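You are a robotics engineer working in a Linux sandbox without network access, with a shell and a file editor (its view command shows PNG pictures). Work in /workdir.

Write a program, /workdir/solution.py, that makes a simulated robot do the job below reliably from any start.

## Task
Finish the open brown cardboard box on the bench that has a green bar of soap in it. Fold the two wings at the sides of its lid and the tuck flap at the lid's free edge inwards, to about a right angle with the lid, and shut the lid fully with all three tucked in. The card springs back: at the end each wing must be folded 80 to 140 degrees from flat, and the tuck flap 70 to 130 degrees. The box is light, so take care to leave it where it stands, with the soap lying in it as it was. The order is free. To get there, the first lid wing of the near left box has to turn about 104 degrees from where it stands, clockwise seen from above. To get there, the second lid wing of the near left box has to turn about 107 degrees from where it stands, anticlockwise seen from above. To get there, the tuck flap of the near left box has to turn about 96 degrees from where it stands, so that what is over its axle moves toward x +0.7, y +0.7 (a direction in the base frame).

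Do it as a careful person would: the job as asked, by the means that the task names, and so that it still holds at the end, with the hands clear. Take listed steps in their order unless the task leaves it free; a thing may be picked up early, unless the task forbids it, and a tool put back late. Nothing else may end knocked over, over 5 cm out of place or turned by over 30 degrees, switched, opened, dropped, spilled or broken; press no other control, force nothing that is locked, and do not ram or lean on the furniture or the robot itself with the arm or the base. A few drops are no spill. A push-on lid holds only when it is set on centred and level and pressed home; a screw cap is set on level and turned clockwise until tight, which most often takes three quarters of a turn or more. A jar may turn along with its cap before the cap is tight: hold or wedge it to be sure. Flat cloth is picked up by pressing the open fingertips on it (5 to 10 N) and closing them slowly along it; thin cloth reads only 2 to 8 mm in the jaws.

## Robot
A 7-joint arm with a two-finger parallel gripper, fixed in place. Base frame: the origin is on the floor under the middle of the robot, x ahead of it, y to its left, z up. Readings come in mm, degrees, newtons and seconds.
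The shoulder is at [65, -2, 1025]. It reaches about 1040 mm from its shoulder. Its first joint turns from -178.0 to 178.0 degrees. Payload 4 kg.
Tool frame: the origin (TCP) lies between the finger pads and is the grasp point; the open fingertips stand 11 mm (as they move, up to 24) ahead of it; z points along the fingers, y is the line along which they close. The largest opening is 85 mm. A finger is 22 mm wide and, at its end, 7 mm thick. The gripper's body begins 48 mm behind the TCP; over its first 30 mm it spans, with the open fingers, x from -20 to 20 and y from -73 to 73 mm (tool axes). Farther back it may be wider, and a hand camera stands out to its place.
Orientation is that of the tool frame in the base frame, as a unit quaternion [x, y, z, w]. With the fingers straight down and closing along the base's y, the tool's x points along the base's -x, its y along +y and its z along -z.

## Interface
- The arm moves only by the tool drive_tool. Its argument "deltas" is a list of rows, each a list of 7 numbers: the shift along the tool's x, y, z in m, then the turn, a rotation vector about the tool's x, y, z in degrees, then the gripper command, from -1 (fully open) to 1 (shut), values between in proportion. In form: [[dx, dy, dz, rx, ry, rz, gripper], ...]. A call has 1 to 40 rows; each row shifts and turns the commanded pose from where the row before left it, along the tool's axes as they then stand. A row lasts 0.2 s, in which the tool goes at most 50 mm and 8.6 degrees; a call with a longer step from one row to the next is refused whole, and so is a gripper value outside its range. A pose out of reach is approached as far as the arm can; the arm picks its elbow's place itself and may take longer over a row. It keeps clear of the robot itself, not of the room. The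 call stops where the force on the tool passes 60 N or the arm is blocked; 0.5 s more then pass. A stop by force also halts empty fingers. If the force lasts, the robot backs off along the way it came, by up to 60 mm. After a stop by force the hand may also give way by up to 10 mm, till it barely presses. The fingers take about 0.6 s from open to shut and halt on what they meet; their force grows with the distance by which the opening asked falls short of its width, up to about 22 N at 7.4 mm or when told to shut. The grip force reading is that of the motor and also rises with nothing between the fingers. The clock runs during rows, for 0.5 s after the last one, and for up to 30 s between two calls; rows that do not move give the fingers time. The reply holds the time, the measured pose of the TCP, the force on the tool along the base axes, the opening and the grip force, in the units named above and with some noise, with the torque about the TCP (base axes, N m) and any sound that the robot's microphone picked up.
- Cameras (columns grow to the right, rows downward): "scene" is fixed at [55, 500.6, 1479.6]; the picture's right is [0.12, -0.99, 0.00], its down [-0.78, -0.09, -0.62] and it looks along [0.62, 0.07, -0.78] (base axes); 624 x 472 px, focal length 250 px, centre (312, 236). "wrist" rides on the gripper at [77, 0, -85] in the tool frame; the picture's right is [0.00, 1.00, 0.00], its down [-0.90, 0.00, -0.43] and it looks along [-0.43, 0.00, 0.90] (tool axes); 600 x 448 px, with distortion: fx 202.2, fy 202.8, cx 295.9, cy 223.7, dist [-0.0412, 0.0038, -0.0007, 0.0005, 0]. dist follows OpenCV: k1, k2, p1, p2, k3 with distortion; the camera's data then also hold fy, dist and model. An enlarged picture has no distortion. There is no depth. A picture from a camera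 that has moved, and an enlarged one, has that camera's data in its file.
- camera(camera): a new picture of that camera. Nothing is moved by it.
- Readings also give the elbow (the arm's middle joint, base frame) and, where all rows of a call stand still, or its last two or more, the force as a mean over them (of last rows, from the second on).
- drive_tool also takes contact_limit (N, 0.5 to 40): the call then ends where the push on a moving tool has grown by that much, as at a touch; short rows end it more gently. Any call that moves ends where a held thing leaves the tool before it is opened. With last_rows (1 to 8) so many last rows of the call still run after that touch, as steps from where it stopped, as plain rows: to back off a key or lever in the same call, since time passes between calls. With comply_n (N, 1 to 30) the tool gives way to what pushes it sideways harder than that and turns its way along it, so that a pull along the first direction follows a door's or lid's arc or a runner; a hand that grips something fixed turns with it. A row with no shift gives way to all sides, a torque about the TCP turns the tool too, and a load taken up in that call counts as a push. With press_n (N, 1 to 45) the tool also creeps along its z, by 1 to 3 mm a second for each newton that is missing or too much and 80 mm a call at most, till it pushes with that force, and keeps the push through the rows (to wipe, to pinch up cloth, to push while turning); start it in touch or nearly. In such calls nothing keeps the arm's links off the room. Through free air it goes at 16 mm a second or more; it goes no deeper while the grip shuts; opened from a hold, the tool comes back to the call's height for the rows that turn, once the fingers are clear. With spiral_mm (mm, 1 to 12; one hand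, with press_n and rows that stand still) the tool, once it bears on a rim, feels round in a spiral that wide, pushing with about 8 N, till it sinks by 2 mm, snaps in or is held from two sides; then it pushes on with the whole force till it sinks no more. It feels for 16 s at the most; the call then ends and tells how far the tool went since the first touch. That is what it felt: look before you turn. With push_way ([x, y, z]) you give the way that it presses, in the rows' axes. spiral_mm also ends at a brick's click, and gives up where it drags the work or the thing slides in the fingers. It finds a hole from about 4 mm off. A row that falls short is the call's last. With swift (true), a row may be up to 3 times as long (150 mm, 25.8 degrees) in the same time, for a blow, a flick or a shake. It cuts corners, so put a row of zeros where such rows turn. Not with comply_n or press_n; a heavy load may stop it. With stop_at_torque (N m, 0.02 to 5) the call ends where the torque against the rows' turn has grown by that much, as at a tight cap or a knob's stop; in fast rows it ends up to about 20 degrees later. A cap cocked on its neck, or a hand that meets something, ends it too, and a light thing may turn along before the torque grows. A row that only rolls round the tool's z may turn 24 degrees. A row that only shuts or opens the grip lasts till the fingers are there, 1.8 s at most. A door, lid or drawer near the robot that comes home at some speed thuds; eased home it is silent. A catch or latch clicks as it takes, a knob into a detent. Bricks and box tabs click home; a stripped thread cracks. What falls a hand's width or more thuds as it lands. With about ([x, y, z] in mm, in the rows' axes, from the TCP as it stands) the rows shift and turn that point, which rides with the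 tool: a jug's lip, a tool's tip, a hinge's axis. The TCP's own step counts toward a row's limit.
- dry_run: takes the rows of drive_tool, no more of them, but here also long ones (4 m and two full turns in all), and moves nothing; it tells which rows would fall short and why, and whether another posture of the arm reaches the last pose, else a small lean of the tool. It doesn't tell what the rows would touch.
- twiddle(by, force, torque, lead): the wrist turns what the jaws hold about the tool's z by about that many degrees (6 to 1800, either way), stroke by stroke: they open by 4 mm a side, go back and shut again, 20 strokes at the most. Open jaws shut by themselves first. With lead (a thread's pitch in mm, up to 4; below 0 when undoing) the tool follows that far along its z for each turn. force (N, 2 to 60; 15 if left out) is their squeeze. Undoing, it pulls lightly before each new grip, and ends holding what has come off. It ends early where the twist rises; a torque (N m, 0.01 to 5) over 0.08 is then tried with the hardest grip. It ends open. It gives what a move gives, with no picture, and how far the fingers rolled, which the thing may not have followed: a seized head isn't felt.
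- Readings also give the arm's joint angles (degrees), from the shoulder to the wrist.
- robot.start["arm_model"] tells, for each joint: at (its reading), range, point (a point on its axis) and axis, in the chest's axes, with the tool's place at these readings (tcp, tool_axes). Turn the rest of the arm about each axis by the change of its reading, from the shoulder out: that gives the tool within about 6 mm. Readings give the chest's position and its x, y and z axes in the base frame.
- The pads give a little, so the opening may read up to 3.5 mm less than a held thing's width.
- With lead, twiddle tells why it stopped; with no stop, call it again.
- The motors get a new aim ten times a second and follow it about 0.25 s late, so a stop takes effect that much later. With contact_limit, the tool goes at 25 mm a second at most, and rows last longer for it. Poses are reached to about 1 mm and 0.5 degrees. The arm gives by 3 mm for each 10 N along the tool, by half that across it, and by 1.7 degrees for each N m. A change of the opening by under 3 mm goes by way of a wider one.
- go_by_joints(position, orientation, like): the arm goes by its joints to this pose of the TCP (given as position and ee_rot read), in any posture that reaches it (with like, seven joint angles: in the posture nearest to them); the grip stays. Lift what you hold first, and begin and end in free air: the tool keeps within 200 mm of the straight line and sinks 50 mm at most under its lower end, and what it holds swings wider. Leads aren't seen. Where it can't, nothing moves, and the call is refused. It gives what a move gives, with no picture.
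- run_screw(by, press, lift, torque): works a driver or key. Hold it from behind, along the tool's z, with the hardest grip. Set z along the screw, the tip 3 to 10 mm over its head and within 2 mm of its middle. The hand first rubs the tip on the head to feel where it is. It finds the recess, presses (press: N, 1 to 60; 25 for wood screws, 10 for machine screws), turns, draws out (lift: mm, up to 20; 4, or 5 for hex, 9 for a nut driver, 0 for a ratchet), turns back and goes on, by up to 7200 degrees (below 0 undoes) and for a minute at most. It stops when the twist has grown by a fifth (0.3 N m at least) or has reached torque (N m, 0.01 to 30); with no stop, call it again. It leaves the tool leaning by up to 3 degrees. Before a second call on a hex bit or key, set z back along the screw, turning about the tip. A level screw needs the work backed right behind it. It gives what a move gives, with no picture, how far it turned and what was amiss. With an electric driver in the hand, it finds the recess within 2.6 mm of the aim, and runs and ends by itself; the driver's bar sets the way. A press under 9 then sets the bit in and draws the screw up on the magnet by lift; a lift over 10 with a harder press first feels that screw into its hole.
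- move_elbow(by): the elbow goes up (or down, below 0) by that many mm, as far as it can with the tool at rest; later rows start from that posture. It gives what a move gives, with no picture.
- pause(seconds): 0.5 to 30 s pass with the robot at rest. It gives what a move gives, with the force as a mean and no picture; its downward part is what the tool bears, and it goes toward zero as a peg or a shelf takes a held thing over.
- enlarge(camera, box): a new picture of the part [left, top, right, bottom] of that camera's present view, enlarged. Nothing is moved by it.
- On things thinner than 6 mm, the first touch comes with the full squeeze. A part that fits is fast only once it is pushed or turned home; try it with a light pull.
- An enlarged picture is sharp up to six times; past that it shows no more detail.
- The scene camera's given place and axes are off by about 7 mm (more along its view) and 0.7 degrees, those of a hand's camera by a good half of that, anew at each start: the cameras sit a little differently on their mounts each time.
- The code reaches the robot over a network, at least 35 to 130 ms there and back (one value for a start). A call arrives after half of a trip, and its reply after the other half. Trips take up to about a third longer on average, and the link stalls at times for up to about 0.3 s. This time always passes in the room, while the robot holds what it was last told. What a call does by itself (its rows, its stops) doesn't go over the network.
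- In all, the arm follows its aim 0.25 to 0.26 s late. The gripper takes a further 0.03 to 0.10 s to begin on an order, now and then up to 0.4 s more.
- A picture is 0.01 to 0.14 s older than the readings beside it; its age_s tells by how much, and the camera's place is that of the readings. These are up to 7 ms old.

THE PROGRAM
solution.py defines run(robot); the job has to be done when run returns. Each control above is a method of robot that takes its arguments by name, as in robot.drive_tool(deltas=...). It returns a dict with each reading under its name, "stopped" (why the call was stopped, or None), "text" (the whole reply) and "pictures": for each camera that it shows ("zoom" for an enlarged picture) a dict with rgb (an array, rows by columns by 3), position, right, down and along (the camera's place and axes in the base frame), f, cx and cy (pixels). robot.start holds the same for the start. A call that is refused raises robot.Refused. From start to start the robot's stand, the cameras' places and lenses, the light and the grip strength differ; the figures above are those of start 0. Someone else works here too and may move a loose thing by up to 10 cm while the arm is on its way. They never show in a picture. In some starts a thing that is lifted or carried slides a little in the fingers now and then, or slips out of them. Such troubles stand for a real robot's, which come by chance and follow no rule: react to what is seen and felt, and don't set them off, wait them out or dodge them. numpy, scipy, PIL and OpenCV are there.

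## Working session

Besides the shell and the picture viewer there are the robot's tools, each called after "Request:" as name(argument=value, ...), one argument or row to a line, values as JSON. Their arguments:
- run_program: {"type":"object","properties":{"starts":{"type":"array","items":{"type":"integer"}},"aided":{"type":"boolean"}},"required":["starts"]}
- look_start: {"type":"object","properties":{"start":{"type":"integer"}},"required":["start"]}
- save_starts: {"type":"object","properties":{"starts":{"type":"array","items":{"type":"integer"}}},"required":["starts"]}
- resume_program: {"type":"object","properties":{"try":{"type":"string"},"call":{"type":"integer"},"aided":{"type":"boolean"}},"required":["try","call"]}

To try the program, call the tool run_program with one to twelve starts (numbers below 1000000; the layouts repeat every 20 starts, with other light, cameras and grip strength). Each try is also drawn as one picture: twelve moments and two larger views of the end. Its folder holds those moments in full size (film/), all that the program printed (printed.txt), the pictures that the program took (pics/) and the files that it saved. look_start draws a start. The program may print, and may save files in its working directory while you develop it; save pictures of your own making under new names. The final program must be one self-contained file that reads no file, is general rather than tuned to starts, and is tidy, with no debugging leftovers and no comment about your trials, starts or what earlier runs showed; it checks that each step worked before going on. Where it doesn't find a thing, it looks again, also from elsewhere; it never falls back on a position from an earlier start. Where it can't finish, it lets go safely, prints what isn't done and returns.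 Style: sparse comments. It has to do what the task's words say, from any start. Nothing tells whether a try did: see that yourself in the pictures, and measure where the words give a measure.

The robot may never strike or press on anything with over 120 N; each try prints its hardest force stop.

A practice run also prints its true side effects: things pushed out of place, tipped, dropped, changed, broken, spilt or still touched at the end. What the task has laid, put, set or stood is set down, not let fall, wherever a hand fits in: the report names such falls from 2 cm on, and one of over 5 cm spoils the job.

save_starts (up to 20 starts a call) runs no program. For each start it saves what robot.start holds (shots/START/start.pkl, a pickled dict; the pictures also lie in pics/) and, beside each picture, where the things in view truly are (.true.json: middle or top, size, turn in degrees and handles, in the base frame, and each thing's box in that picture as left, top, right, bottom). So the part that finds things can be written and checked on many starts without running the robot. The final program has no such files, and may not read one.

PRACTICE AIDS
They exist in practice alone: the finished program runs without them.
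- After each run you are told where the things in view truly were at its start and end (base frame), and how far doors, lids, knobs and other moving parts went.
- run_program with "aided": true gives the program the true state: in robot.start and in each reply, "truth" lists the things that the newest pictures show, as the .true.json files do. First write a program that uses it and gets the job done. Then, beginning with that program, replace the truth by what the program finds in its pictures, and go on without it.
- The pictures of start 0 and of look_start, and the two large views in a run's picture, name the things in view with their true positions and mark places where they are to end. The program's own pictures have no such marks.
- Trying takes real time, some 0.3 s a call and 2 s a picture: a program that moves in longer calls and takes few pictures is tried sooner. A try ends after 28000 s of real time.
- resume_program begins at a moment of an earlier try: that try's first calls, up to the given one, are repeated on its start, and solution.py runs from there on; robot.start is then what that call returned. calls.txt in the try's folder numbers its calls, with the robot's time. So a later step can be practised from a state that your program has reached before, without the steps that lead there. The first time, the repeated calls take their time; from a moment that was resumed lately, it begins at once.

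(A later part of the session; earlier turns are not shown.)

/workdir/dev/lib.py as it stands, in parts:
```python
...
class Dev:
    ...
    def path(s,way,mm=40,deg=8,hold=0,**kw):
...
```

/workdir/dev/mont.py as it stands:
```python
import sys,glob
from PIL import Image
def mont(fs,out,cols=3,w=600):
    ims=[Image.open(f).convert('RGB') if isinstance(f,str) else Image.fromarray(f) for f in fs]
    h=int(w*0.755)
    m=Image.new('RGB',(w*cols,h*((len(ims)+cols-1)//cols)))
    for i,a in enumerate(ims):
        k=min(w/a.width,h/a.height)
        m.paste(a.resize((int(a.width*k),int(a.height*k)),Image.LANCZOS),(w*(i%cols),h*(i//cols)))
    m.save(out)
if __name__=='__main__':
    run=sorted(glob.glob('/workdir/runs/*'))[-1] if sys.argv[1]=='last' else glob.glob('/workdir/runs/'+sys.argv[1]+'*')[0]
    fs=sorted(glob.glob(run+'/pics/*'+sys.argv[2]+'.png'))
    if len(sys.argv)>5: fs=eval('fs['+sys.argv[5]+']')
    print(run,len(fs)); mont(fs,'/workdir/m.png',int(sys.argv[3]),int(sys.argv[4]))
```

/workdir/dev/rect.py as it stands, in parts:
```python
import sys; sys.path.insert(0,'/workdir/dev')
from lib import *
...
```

```bash
cd /workdir && cat > dev/ds.py <<'E'
import pickle,glob,sys,numpy as np
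sys.path.insert(0,'/workdir/dev')
from mont import mont
RUNS=['010_start6']+['011_start%d'%i for i in (4,15,12,8,19,23)]
def load(r): return pickle.load(open('/workdir/runs/%s/data.pkl'%r,'rb'))
E
python3 - <<'E'
import sys; sys.path.insert(0,'/workdir/dev')
from ds import *
d=load('011_start4')
for t,p,P,R,tr in d: print(t,p['rgb'].shape,round(p['f']),p.get('age_s'),list(tr.keys())[:0])
print(d[1][1].keys()); 
import json
print(json.dumps(d[1][4],indent=0).replace('\n',' ')[:3500])
mont([x[1]['rgb'] for x in d[:12]],'/workdir/m.png',4,480)
E
```

```text
over (448, 600, 3) 202 0.05 []
init (447, 600, 3) 433 0.047 []
init (447, 600, 3) 435 0.023 []
init (447, 600, 3) 431 0.052 []
hover (447, 600, 3) 504 0.045 []
wing1 (447, 600, 3) 358 0.026 []
wing1 (447, 600, 3) 432 0.032 []
wing1 (447, 600, 3) 434 0.025 []
hover (447, 600, 3) 506 0.038 []
wing-1 (447, 600, 3) 350 0.053 []
wing-1 (447, 600, 3) 432 0.046 []
wing-1 (447, 600, 3) 432 0.035 []
pre (447, 600, 3) 428 0.043 []
pre (447, 600, 3) 435 0.046 []
pre (447, 600, 3) 430 0.055 []
flap (447, 600, 3) 434 0.044 []
flap (447, 600, 3) 431 0.033 []
flap (447, 600, 3) 430 0.043 []
shut (447, 600, 3) 434 0.024 []
shut (447, 600, 3) 428 0.047 []
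shut (447, 600, 3) 430 0.022 []
dict_keys(['position', 'right', 'down', 'along', 'f', 'cx', 'cy', 'age_s', 'rgb'])
{ "first lid wing": { "name": "first lid wing of the near left box", "centre": [ 428.0, 480.0, 819.0 ], "handles": [ [ 419.0, 491.0, 821.0 ] ], "moves": "turns", "axis": [ 0.1, 0.1, -0.99 ], "pivot": [ 439.0, 467.0, 821.0 ], "now": 6.0, "shut_open": [ 90.0, 0.0 ] }, "second lid wing": { "name": "second lid wing of the near left box", "centre": [ 550.0, 357.0, 819.0 ], "handles": [ [ 560.0, 348.0, 821.0 ] ], "moves": "turns", "axis": [ -0.1, -0.1, 0.99 ], "pivot": [ 538.0, 369.0, 821.0 ], "now": 3.0, "shut_open": [ 90.0, 0.0 ] }, "tuck flap": { "name": "tuck flap of the near left box", "centre": [ 482.0, 412.0, 884.0 ], "handles": [ [ 482.0, 411.0, 892.0 ] ], "moves": "turns", "axis": [ -0.71, 0.71, 0.0 ], "pivot": [ 483.0, 413.0, 872.0 ], "now": 4.0, "shut_open": [ 90.0, 0.0 ] }, "lid": { "name": "lid of the near left box", "centre": [ 488.0, 417.0, 823.0 ], "handles": [ [ 483.0, 413.0, 867.0 ] ], "moves": "turns", "axis": [ -0.71, 0.71, 0.0 ], "pivot": [ 493.0, 423.0, 774.0 ], "now": -8.0, "shut_open": [ 90.0, -10.0 ] }, "rim fold": { "name": "rim fold of the near left box", "centre": [ 566.0, 496.0, 775.0 ], "moves": "turns", "axis": [ 0.71, -0.71, 0.0 ], "pivot": [ 567.0, 497.0, 774.0 ], "now": 90.0, "shut_open": [ 90.0, 0.0 ] }, "back wall": { "name": "back wall of the near left box", "centre": [ 493.0, 422.0, 748.0 ], "handles": [ [ 493.0, 422.0, 769.0 ] ], "moves": "turns", "axis": [ -0.71, 0.71, 0.0 ], "pivot": [ 493.0, 423.0, 721.0 ], "now": 90.0, "shut_open": [ 90.0, 0.0 ] }, "second back ear": { "name": "second back ear of the near left box", "centre": [ 531.0, 387.0, 748.0 ], "handles": [ [ 520.0, 398.0, 748.0 ] ], "moves": "turns", "axis": [ 0.01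, -0.01, -1.0 ], "pivot": [ 545.0, 374.0, 748.0 ], "now": 90.0, "shut_open": [ 90.0, 0.0 ] }, "first back ear": { "name": "first back ear of the near left box", "centre": [ 458.0, 460.0, 748.0 ], "handles": [ [ 468.0, 449.0, 748.0 ] ], "moves": "turns", "axis": [ 0.01, -0.01, 1.0 ], "pivot": [ 444.0, 475.0, 748.0 ], "now": 90.0, "shut_open": [ 90.0, 0.0 ] }, "locking flap": { "name": "locking flap of the near left box", "centre": [ 565.0, 494.0, 748.0 ], "handles": [ [ 565.0, 494.0, 727.0 ] ], "moves": "turns", "axis": [ 0.71, -0.71, 0.0 ], "pivot": [ 565.0, 495.0, 774.0 ], "now": 90.0, "shut_open": [ 90.0, 0.0 ] }, "bar of soap": { "name": "bar of soap", "centre": [ 530.0, 460.0, 736.0 ], "size": [ 87.0, 57.0, 30.0 ], "yaw": -45.0, "tilt": 0, "foot_top_z": [ 721.0, 751.0 ] }, "second side wall": { "name": "second side wall of the near left box", "centre": [ 581.0, 409.0, 748.0 ], "handles": [ [ 581.0, 409.0, 769.0 ] ], "moves": "turns", "axis": [ -0.71, -0.71, 0.0 ], "pivot": [ 581.0, 409.0, 721.0 ], "now": 90.5, "shut_open": [ 90.0, 0.0 ] }, "first side wall": { "name": "first side wall of the near left box", "centre": [ 479.0, 511.0, 748.0 ], "handles": [ [ 479.0, 511.0, 769.0 ] ], "moves": "turns", "axis": [ 0.71, 0.71, 0.0 ], "pivot": [ 480.0, 510.0, 721.0 ], "now": 90.5, "shut_open": [ 90.0, 0.0 ] }, "front wall": { "name": "front wall of the near left box", "centre": [ 568.0, 498.0, 748.0 ], "handles": [ [ 568.0, 498.0, 769.0 ] ], "moves": "turns", "axis": [ 0.71, -0.71, 0.0 ], "pivot": [ 567.0, 497.0, 721.0 ], "now": 89.6, "shut_open": [ 90.0, 0.0 ] }, "cardboard box": { "name": "cardboard box", "centre": [ 530.0, 460.0, 721.0 ], "size": [ 105.0, 143.0, 2.0 ], "yaw": 45.0, "tilt": 0, "foot_top_z": [ 720.0, 721.0 ] } }
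```

View /workdir/m.png

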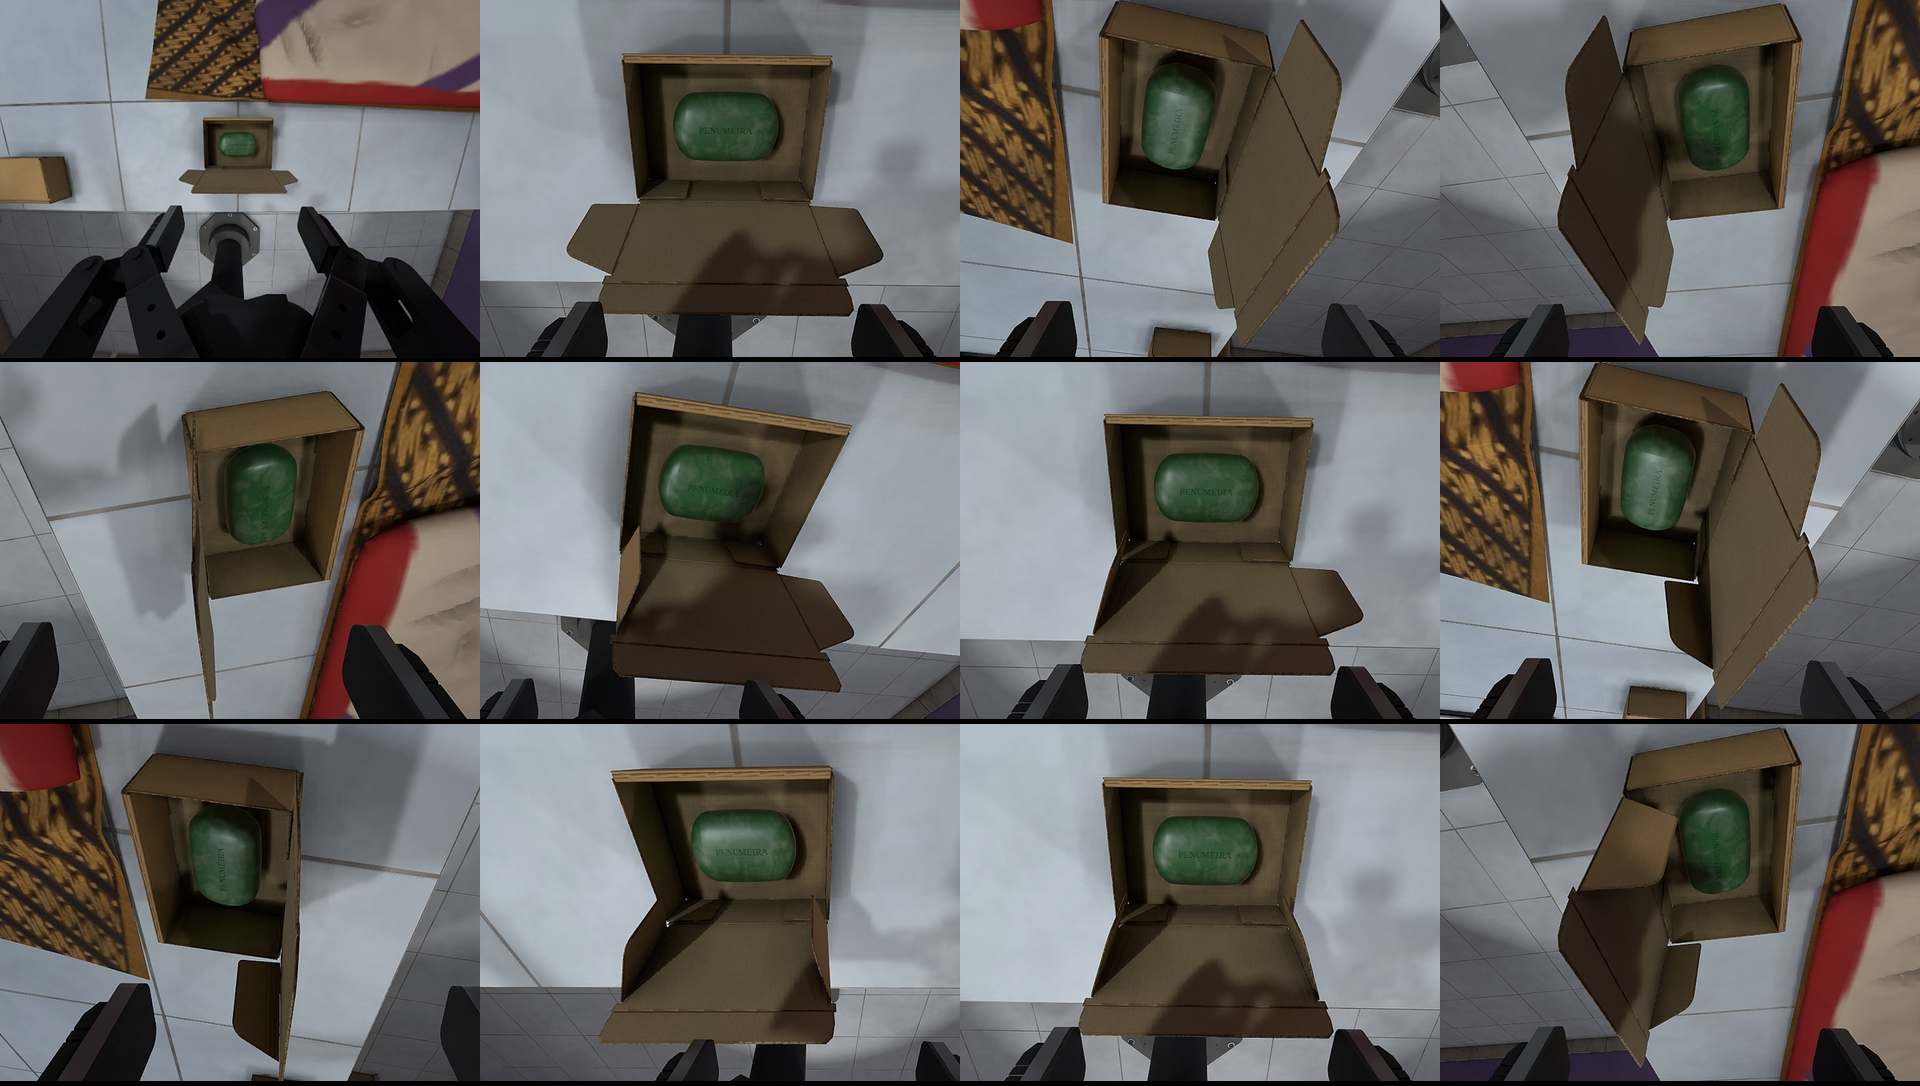

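```bash
cd /workdir && python3 - <<'E'
import sys; sys.path.insert(0,'/workdir/dev')
from ds import *
for r in RUNS[:4]:
    d=load(r)
    print(r)
    last=None
    for t,p,P,R,tr in d:
        if t!=last: print('  ',t,{k[:14]:v['now'] for k,v in tr.items() if 'now' in v and 'rim' not in k and 'lock' not in k})
        last=t
d=load('011_start4')
mont([x[1]['rgb'] for x in d[12:]],'/workdir/m.png',3,600)
E
```

```text
010_start6
   over {'first lid wing': 6.0, 'second lid win': 3.0, 'tuck flap': 4.0, 'lid': -8.0, 'back wall': 90.0, 'first back ear': 90.0, 'second back ea': 90.0, 'first side wal': 90.5, 'second side wa': 90.5, 'front wall': 89.6}
   init {'first lid wing': 6.0, 'second lid win': 3.0, 'tuck flap': 4.0, 'lid': -8.0, 'back wall': 90.0, 'second back ea': 90.0, 'first back ear': 90.0, 'second side wa': 90.5, 'first side wal': 90.5, 'front wall': 89.6}
   hover {'first lid wing': 6.0, 'second lid win': 3.0, 'tuck flap': 4.0, 'lid': -8.0, 'first back ear': 90.0, 'first side wal': 90.5, 'back wall': 90.0, 'second back ea': 90.0, 'front wall': 89.6, 'tab pair': -0.0, 'second side wa': 90.5}
   wing1 {'first lid wing': 110.0, 'second lid win': 3.0, 'tuck flap': 3.1, 'lid': -8.3, 'first back ear': 90.0, 'first side wal': 90.4, 'back wall': 89.9, 'first front ea': 89.6, 'front wall': 89.7, 'second back ea': 90.0, 'second side wa': 90.4}
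   hover {'first lid wing': 110.0, 'second lid win': 3.0, 'tuck flap': 3.1, 'lid': -8.3, 'second back ea': 90.0, 'second side wa': 90.4, 'back wall': 89.9, 'first back ear': 90.0, 'front wall': 89.7, 'tab pair': -0.0, 'first side wal': 90.4}
   wing-1 {'first lid wing': 110.0, 'second lid win': 109.4, 'tuck flap': 2.9, 'lid': -8.0, 'second back ea': 90.0, 'second side wa': 90.3, 'back wall': 89.9, 'front wall': 89.8, 'first back ear': 90.0, 'first side wal': 90.3}
   pre {'first lid wing': 110.0, 'second lid win': 109.7, 'tuck flap': 14.9, 'lid': -9.9, 'first side wal': 90.3, 'first back ear': 90.0, 'first front ea': 89.6, 'back wall': 89.5, 'front wall': 89.8, 'second back ea': 90.0, 'second side wa': 90.3, 'tab pair': -0.0}
   flap {'first lid wing': 110.0, 'second lid win': 110.0, 'tuck flap': 115.4, 'lid': -9.2, 'back wall': 88.7, 'first back ear': 90.0, 'second back ea': 90.0, 'first side wal': 90.2, 'second side wa': 90.2, 'front wall': 89.8}
   shut {'first lid wing': 110.0, 'second lid win': 110.3, 'tuck flap': 116.8, 'lid': 89.1, 'back wall': 90.9, 'second back ea': 92.2, 'first back ear': 92.2, 'second side wa': 89.1, 'first side wal': 89.1, 'front wall': 89.5}
011_start4
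   over {'first lid wing': 6.0, 'second lid win': 3.0, 'tuck flap': 4.0, 'lid': -8.0, 'back wall': 90.0, 'first back ear': 90.0, 'second back ea': 90.0, 'first side wal': 90.5, 'second side wa': 90.5, 'front wall': 89.6}
   init {'first lid wing': 6.0, 'second lid win': 3.0, 'tuck flap': 4.0, 'lid': -8.0, 'back wall': 90.0, 'second back ea': 90.0, 'first back ear': 90.0, 'second side wa': 90.5, 'first side wal': 90.5, 'front wall': 89.6}
   hover {'first lid wing': 6.0, 'second lid win': 3.0, 'tuck flap': 4.0, 'lid': -8.0, 'first back ear': 90.0, 'first side wal': 90.5, 'back wall': 90.0, 'second back ea': 90.0, 'front wall': 89.6, 'tab pair': -0.0, 'second side wa': 90.5}
   wing1 {'first lid wing': 108.4, 'second lid win': 3.0, 'tuck flap': 3.7, 'lid': -7.3, 'first back ear': 90.0, 'first side wal': 90.4, 'back wall': 89.6, 'front wall': 89.7, 'second back ea': 90.0, 'second side wa': 90.4}
   hover {'first lid wing': 108.4, 'second lid win': 3.0, 'tuck flap': 3.7, 'lid': -7.3, 'second back ea': 90.0, 'second side wa': 90.4, 'back wall': 89.6, 'first back ear': 90.0, 'front wall': 89.7, 'tab pair': -0.0, 'first side wal': 90.4}
   wing-1 {'first lid wing': 109.6, 'second lid win': 110.1, 'tuck flap': 3.8, 'lid': -7.6, 'second back ea': 90.0, 'second side wa': 90.3, 'back wall': 89.8, 'front wall': 89.8, 'first back ear': 90.0, 'first side wal': 90.3}
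   pre {'first lid wing': 109.9, 'second lid win': 110.6, 'tuck flap': 15.4, 'lid': -9.9, 'first side wal': 90.2, 'first back ear': 90.0, 'first front ea': 89.6, 'back wall': 89.3, 'front wall': 89.8, 'second back ea': 90.0, 'second side wa': 90.2, 'tab pair': -0.0}
   flap {'first lid wing': 110.3, 'second lid win': 111.2, 'tuck flap': 115.3, 'lid': -9.1, 'back wall': 87.9, 'first back ear': 90.0, 'second back ea': 90.0, 'first side wal': 90.2, 'second side wa': 90.2, 'front wall': 89.9}
   shut {'first lid wing': 110.6, 'second lid win': 111.6, 'tuck flap': 115.9, 'lid': 89.1, 'back wall': 91.0, 'second back ea': 93.4, 'first back ear': 93.4, 'second side wa': 89.1, 'first side wal': 89.1, 'front wall': 89.5}
011_start15
   over {'first lid wing': 6.0, 'second lid win': 3.0, 'tuck flap': 4.0, 'lid': -8.0, 'back wall': 90.0, 'first back ear': 90.0, 'second back ea': 90.0, 'first side wal': 90.5, 'second side wa': 90.5, 'front wall': 89.6}
   init {'first lid wing': 6.0, 'second lid win': 3.0, 'tuck flap': 4.0, 'lid': -8.0, 'back wall': 90.0, 'first back ear': 90.0, 'second back ea': 90.0, 'first side wal': 90.5, 'second side wa': 90.5, 'front wall': 89.6}
   hover {'first lid wing': 6.0, 'second lid win': 3.0, 'tuck flap': 4.0, 'lid': -8.0, 'first back ear': 90.0, 'first side wal': 90.5, 'back wall': 90.0, 'second back ea': 90.0, 'front wall': 89.6, 'tab pair': -0.0, 'second side wa': 90.5}
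   wing1 {'first lid wing': 108.9, 'second lid win': 3.0, 'tuck flap': 4.0, 'lid': -8.0, 'first back ear': 90.0, 'first side wal': 90.4, 'back wall': 90.1, 'first front ea': 89.6, 'front wall': 89.7, 'second back ea': 90.0, 'second side wa': 90.4}
   hover {'first lid wing': 108.9, 'second lid win': 3.0, 'tuck flap': 4.0, 'lid': -8.0, 'second back ea': 90.0, 'second side wa': 90.4, 'back wall': 90.1, 'first back ear': 90.0, 'front wall': 89.7, 'tab pair': -0.0, 'first side wal': 90.4}
   wing-1 {'first lid wing': 109.8, 'second lid win': 110.1, 'tuck flap': 3.2, 'lid': -8.1, 'second back ea': 90.0, 'second side wa': 90.3, 'back wall': 89.7, 'front wall': 89.8, 'first back ear': 90.0, 'first side wal': 90.3}
   pre {'first lid wing': 110.0, 'second lid win': 109.9, 'tuck flap': 13.9, 'lid': -9.6, 'first side wal': 90.3, 'first back ear': 90.0, 'first front ea': 89.6, 'back wall': 89.5, 'front wall': 89.8, 'second back ea': 90.0, 'second side wa': 90.3, 'tab pair': -0.0}
   flap {'first lid wing': 110.4, 'second lid win': 109.6, 'tuck flap': 113.6, 'lid': -9.2, 'back wall': 89.2, 'second back ea': 90.0, 'first back ear': 90.0, 'second side wa': 90.2, 'first side wal': 90.2, 'front wall': 89.9}
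   shut {'first lid wing': 110.6, 'second lid win': 109.3, 'tuck flap': 113.8, 'lid': 89.2, 'back wall': 90.9, 'first back ear': 92.0, 'second back ea': 92.0, 'first side wal': 89.1, 'second side wa': 89.1, 'front wall': 89.5}
011_start12
   over {'first lid wing': 6.0, 'second lid win': 3.0, 'tuck flap': 4.0, 'lid': -8.0, 'back wall': 90.0, 'first back ear': 90.0, 'second back ea': 90.0, 'first side wal': 90.5, 'second side wa': 90.5, 'front wall': 89.6}
   init {'first lid wing': 6.0, 'second lid win': 3.0, 'tuck flap': 4.0, 'lid': -8.0, 'back wall': 90.0, 'second back ea': 90.0, 'first back ear': 90.0, 'second side wa': 90.5, 'first side wal': 90.5, 'front wall': 89.6}
   hover {'first lid wing': 6.0, 'second lid win': 3.0, 'tuck flap': 4.0, 'lid': -8.0, 'first back ear': 90.0, 'first side wal': 90.5, 'back wall': 90.0, 'second back ea': 90.0, 'front wall': 89.6, 'tab pair': -0.0, 'second side wa': 90.5}
   wing1 {'first lid wing': 107.5, 'second lid win': 3.0, 'tuck flap': 2.6, 'lid': -7.6, 'first back ear': 90.0, 'first side wal': 90.4, 'back wall': 89.3, 'front wall': 89.7, 'second back ea': 90.0, 'second side wa': 90.4}
   hover {'first lid wing': 107.5, 'second lid win': 3.0, 'tuck flap': 2.6, 'lid': -7.6, 'second back ea': 90.0, 'second side wa': 90.4, 'back wall': 89.3, 'first back ear': 90.0, 'front wall': 89.7, 'tab pair': -0.0, 'first side wal': 90.4}
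   wing-1 {'first lid wing': 108.5, 'second lid win': 108.9, 'tuck flap': 2.6, 'lid': -7.6, 'second back ea': 90.0, 'second side wa': 90.3, 'back wall': 89.6, 'front wall': 89.8, 'first back ear': 90.0, 'first side wal': 90.3}
   pre {'first lid wing': 108.8, 'second lid win': 109.2, 'tuck flap': 13.8, 'lid': -10.5, 'first side wal': 90.3, 'first back ear': 90.0, 'first front ea': 89.6, 'back wall': 88.7, 'front wall': 89.8, 'second back ea': 90.0, 'second side wa': 90.3, 'tab pair': -0.0}
   flap {'first lid wing': 109.2, 'second lid win': 109.8, 'tuck flap': 113.6, 'lid': -10.1, 'back wall': 87.7, 'first back ear': 90.0, 'second back ea': 90.0, 'first side wal': 90.2, 'second side wa': 90.2, 'front wall': 89.8}
   shut {'first lid wing': 109.5, 'second lid win': 110.3, 'tuck flap': 114.6, 'lid': 89.1, 'back wall': 91.0, 'second back ea': 92.5, 'first back ear': 92.5, 'second side wa': 89.1, 'first side wal': 89.1, 'front wall': 89.5}
```

View /workdir/m.png

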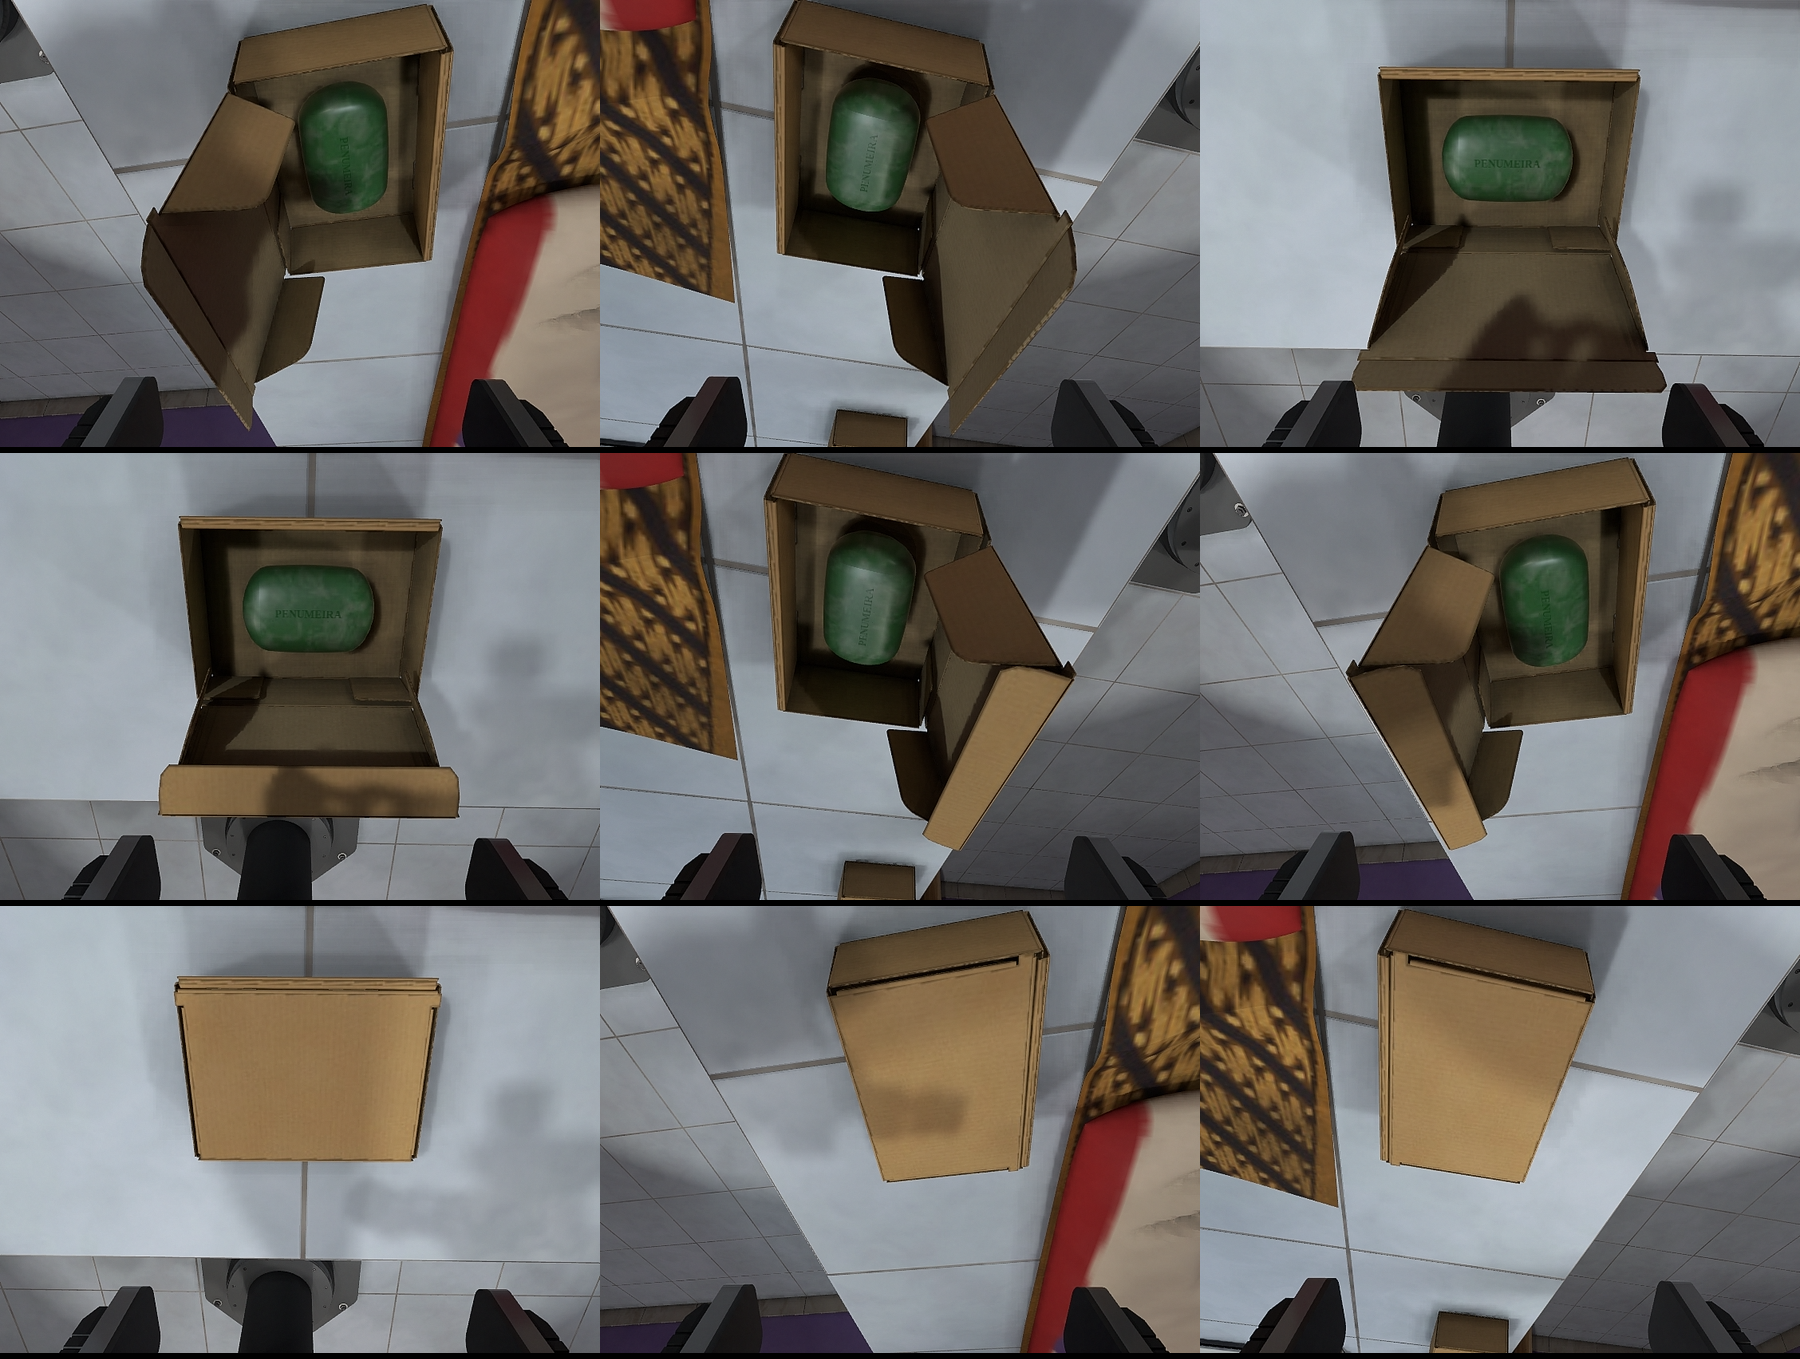

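```bash
cd /workdir && python3 - <<'E'
import sys; sys.path.insert(0,'/workdir/dev')
from ds import *
import json
ims=[]
for s in range(20):
    d=pickle.load(open('shots/%d/start.pkl'%s,'rb'))
    p=d['pictures']['scene']
    tj=json.load(open(glob.glob('shots/%d/**/*scene*.true.json'%s,recursive=True)[0]))
    th=tj['things'] if isinstance(tj,dict) else tj
    b=[t for t in th if t['name']=='cardboard box' or t['name']=='bar of soap'][0]
    c=np.array(b['centre'])-p['position']; q=np.array([c@p['right'],c@p['down'],c@p['along']])
    x,y=int(p['cx']+p['f']*q[0]/q[2]),int(p['cy']+p['f']*q[1]/q[2])
    print(s,np.round(p['position']),round(p['f']),x,y,b['centre'],np.round(d['position']),p['rgb'].shape, 'dist' in p)
    ims.append(p['rgb'][max(0,y-45):y+45,max(0,x-60):x+60])
mont(ims,'m.png',5,360)
E
```

```text
Traceback (most recent call last):
  File "<stdin>", line 10, in <module>
IndexError: list index out of range
```

View /workdir/m.png

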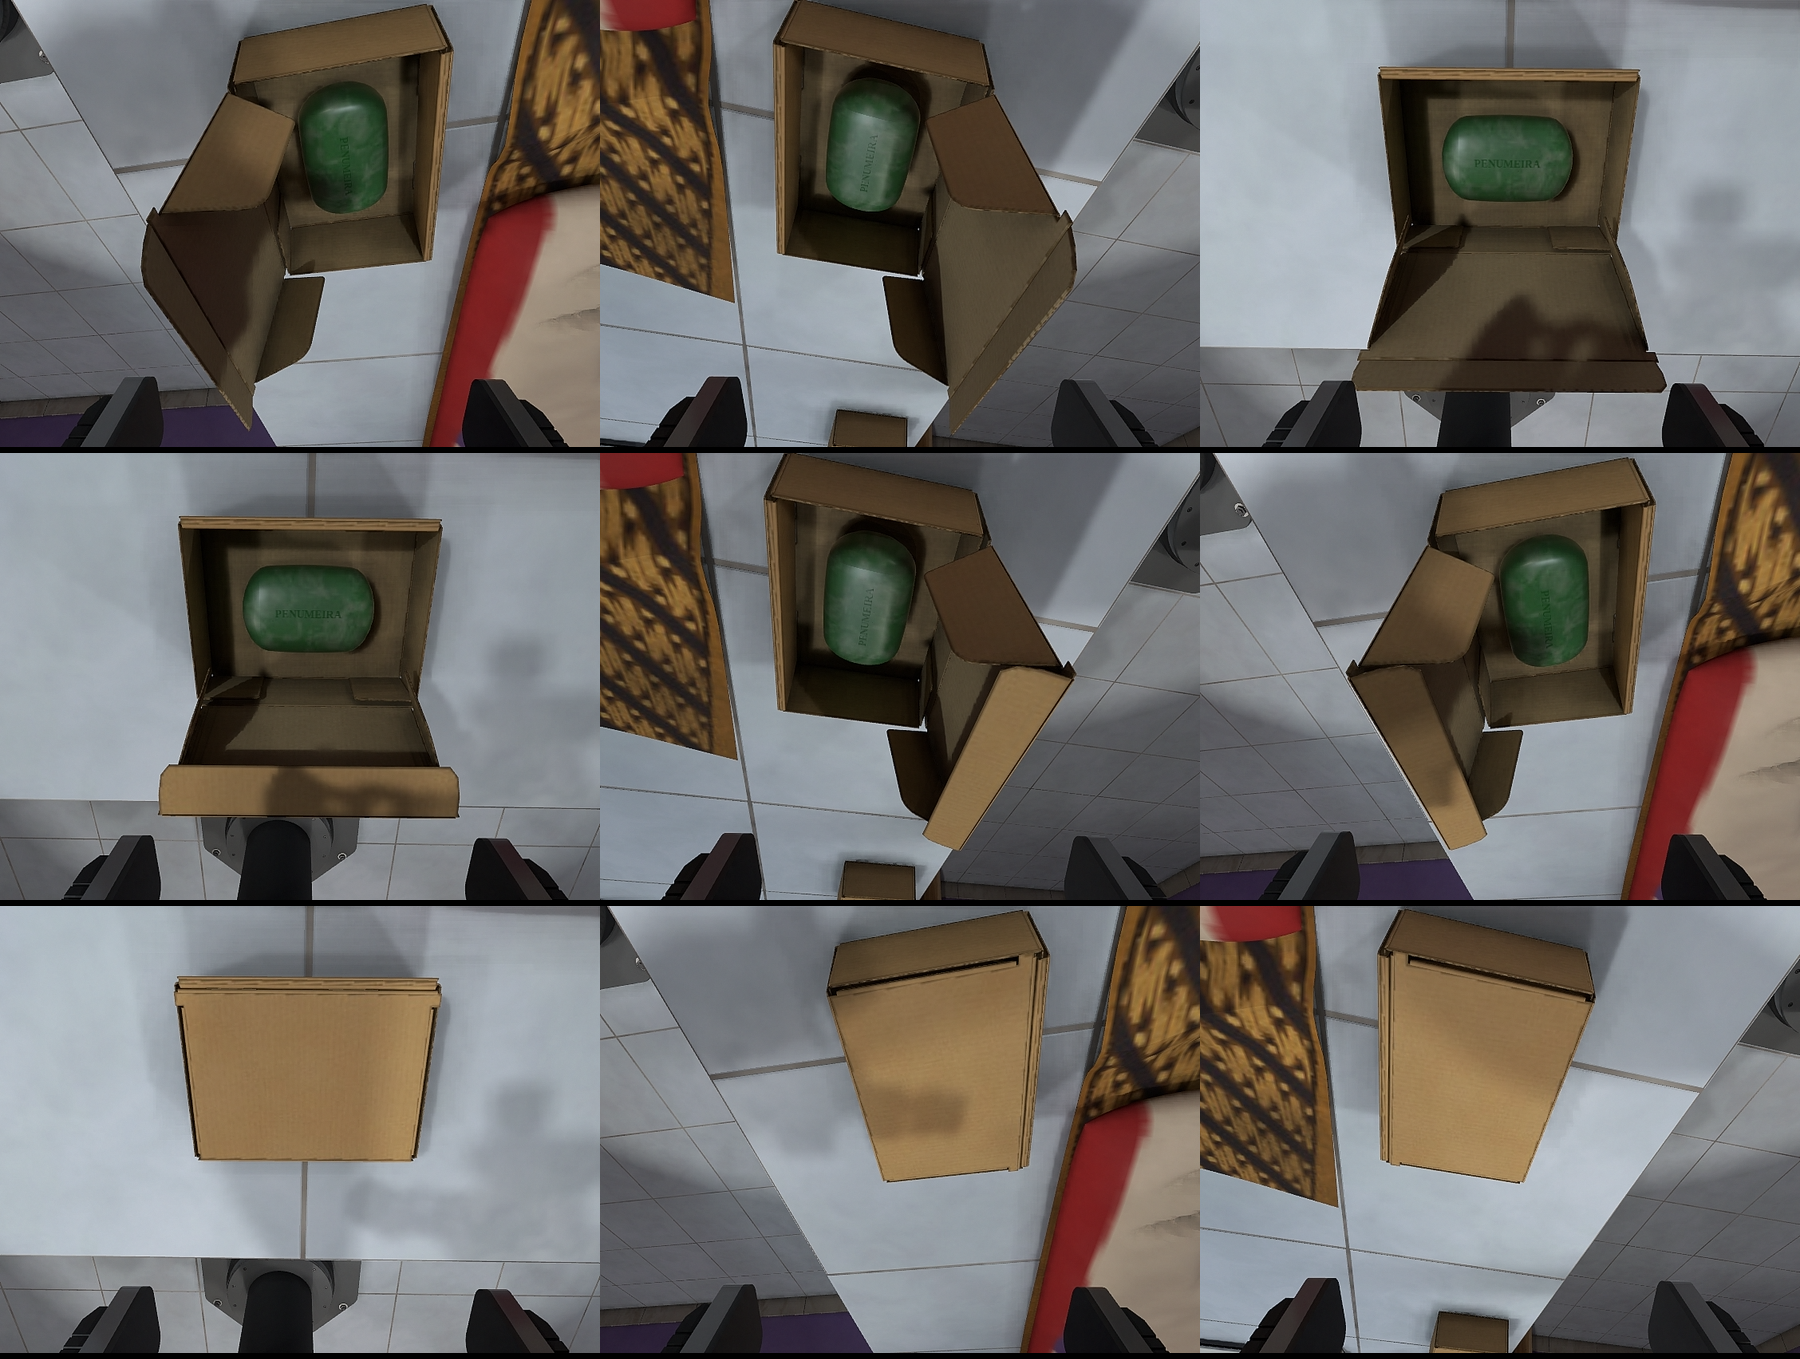

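View /workdir/start0/pics/000_scene.png

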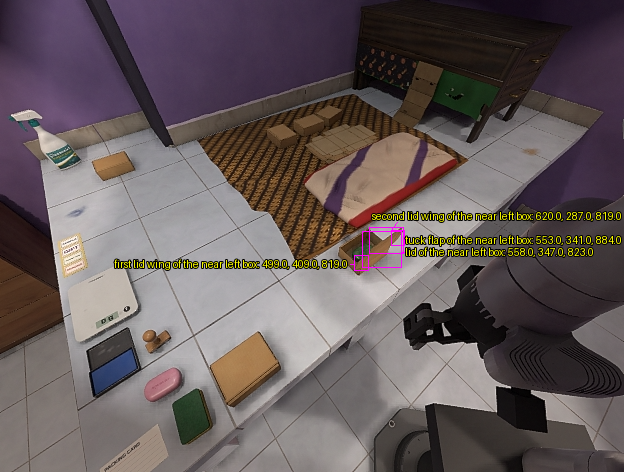

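```bash
cd /workdir && python3 - <<'E'
import sys; sys.path.insert(0,'/workdir/dev')
from ds import *
import json
ims=[]
for s in range(20):
    d=pickle.load(open('shots/%d/start.pkl'%s,'rb'))
    p=d['pictures']['scene']
    tj=json.load(open(glob.glob('shots/%d/**/*scene*.true.json'%s,recursive=True)[0]))
    th=tj['things'] if isinstance(tj,dict) else tj
    b=[t for t in th if t['name'].startswith('lid of the near')][0]
    ctr=np.array(b['pivot'])+[37,37,-38]
    c=ctr-p['position']; q=np.array([c@p['right'],c@p['down'],c@p['along']])
    x,y=int(p['cx']+p['f']*q[0]/q[2]),int(p['cy']+p['f']*q[1]/q[2])
    print(s,np.round(p['position']),round(p['f']),x,y,ctr,np.round(d['position']),p['rgb'].shape, 'dist' in p,[t['name'] for t in th if 'soap' in t['name']])
    ims.append(p['rgb'][max(0,y-45):y+45,max(0,x-60):x+60])
mont(ims,'m.png',5,340)
E
```

```text
0 [  55.  501. 1480.] 250 360 248 [601. 389. 736.] [ 181.  330. 1118.] (472, 624, 3) False []
1 [  55.  650. 1480.] 303 374 283 [530. 459. 736.] [ 267.  375. 1064.] (472, 624, 3) False ['bar of soap']
2 [ 224.  645. 1321.] 322 230 352 [565. 424. 736.] [ 449.   97. 1063.] (472, 624, 3) False []
3 [  52.  495. 1480.] 258 140 345 [601. 389. 736.] [ 458.   36. 1052.] (472, 624, 3) False []
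4 [ 224.  646. 1480.] 314 293 342 [530. 460. 736.] [ 456.   54. 1130.] (472, 624, 3) False []
5 [ 226.  646. 1322.] 270 305 350 [565. 424. 736.] [ 316.  325. 1079.] (472, 624, 3) False ['bar of soap']
6 [  54.  494. 1482.] 243 178 380 [601. 389. 736.] [ 459.   33. 1084.] (472, 624, 3) False []
7 [  56.  646. 1482.] 281 278 358 [530. 459. 736.] [ 354.  293. 1028.] (472, 624, 3) False ['bar of soap']
8 [  55.  498. 1480.] 273 278 251 [566. 424. 736.] [ 346.  303. 1057.] (472, 624, 3) False ['bar of soap']
9 [ 220.  645. 1480.] 257 191 326 [601. 389. 736.] [ 438.  141. 1084.] (472, 624, 3) False []
10 [  55.  650. 1480.] 277 380 275 [530. 460. 736.] [ 434.  264. 1060.] (472, 624, 3) False ['bar of soap']
11 [  54.  647. 1319.] 234 283 197 [565. 424. 736.] [ 203.  413. 1083.] (472, 624, 3) False []
12 [  56.  647. 1321.] 308 312 261 [601. 389. 736.] [ 459.   24. 1050.] (472, 624, 3) False []
13 [  55.  648. 1480.] 302 313 283 [530. 460. 736.] [ 272.  260. 1110.] (472, 624, 3) False []
14 [  52.  647. 1318.] 237 218 162 [565. 424. 736.] [ 181.  423. 1033.] (472, 624, 3) False []
15 [  54.  644. 1481.] 266 215 351 [565. 424. 736.] [ 537.  -61. 1027.] (472, 624, 3) False []
16 [ 223.  645. 1480.] 258 256 309 [566. 424. 736.] [ 294.  354. 1091.] (472, 624, 3) False []
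17 [  55.  648. 1480.] 295 331 270 [565. 424. 736.] [ 431.  152. 1055.] (472, 624, 3) False ['bar of soap']
18 [  56.  499. 1480.] 290 302 297 [565. 424. 736.] [ 421.  186. 1090.] (472, 624, 3) False []
19 [  54.  645. 1321.] 233 225 285 [565. 424. 736.] [ 453.   79. 1109.] (472, 624, 3) False []
```

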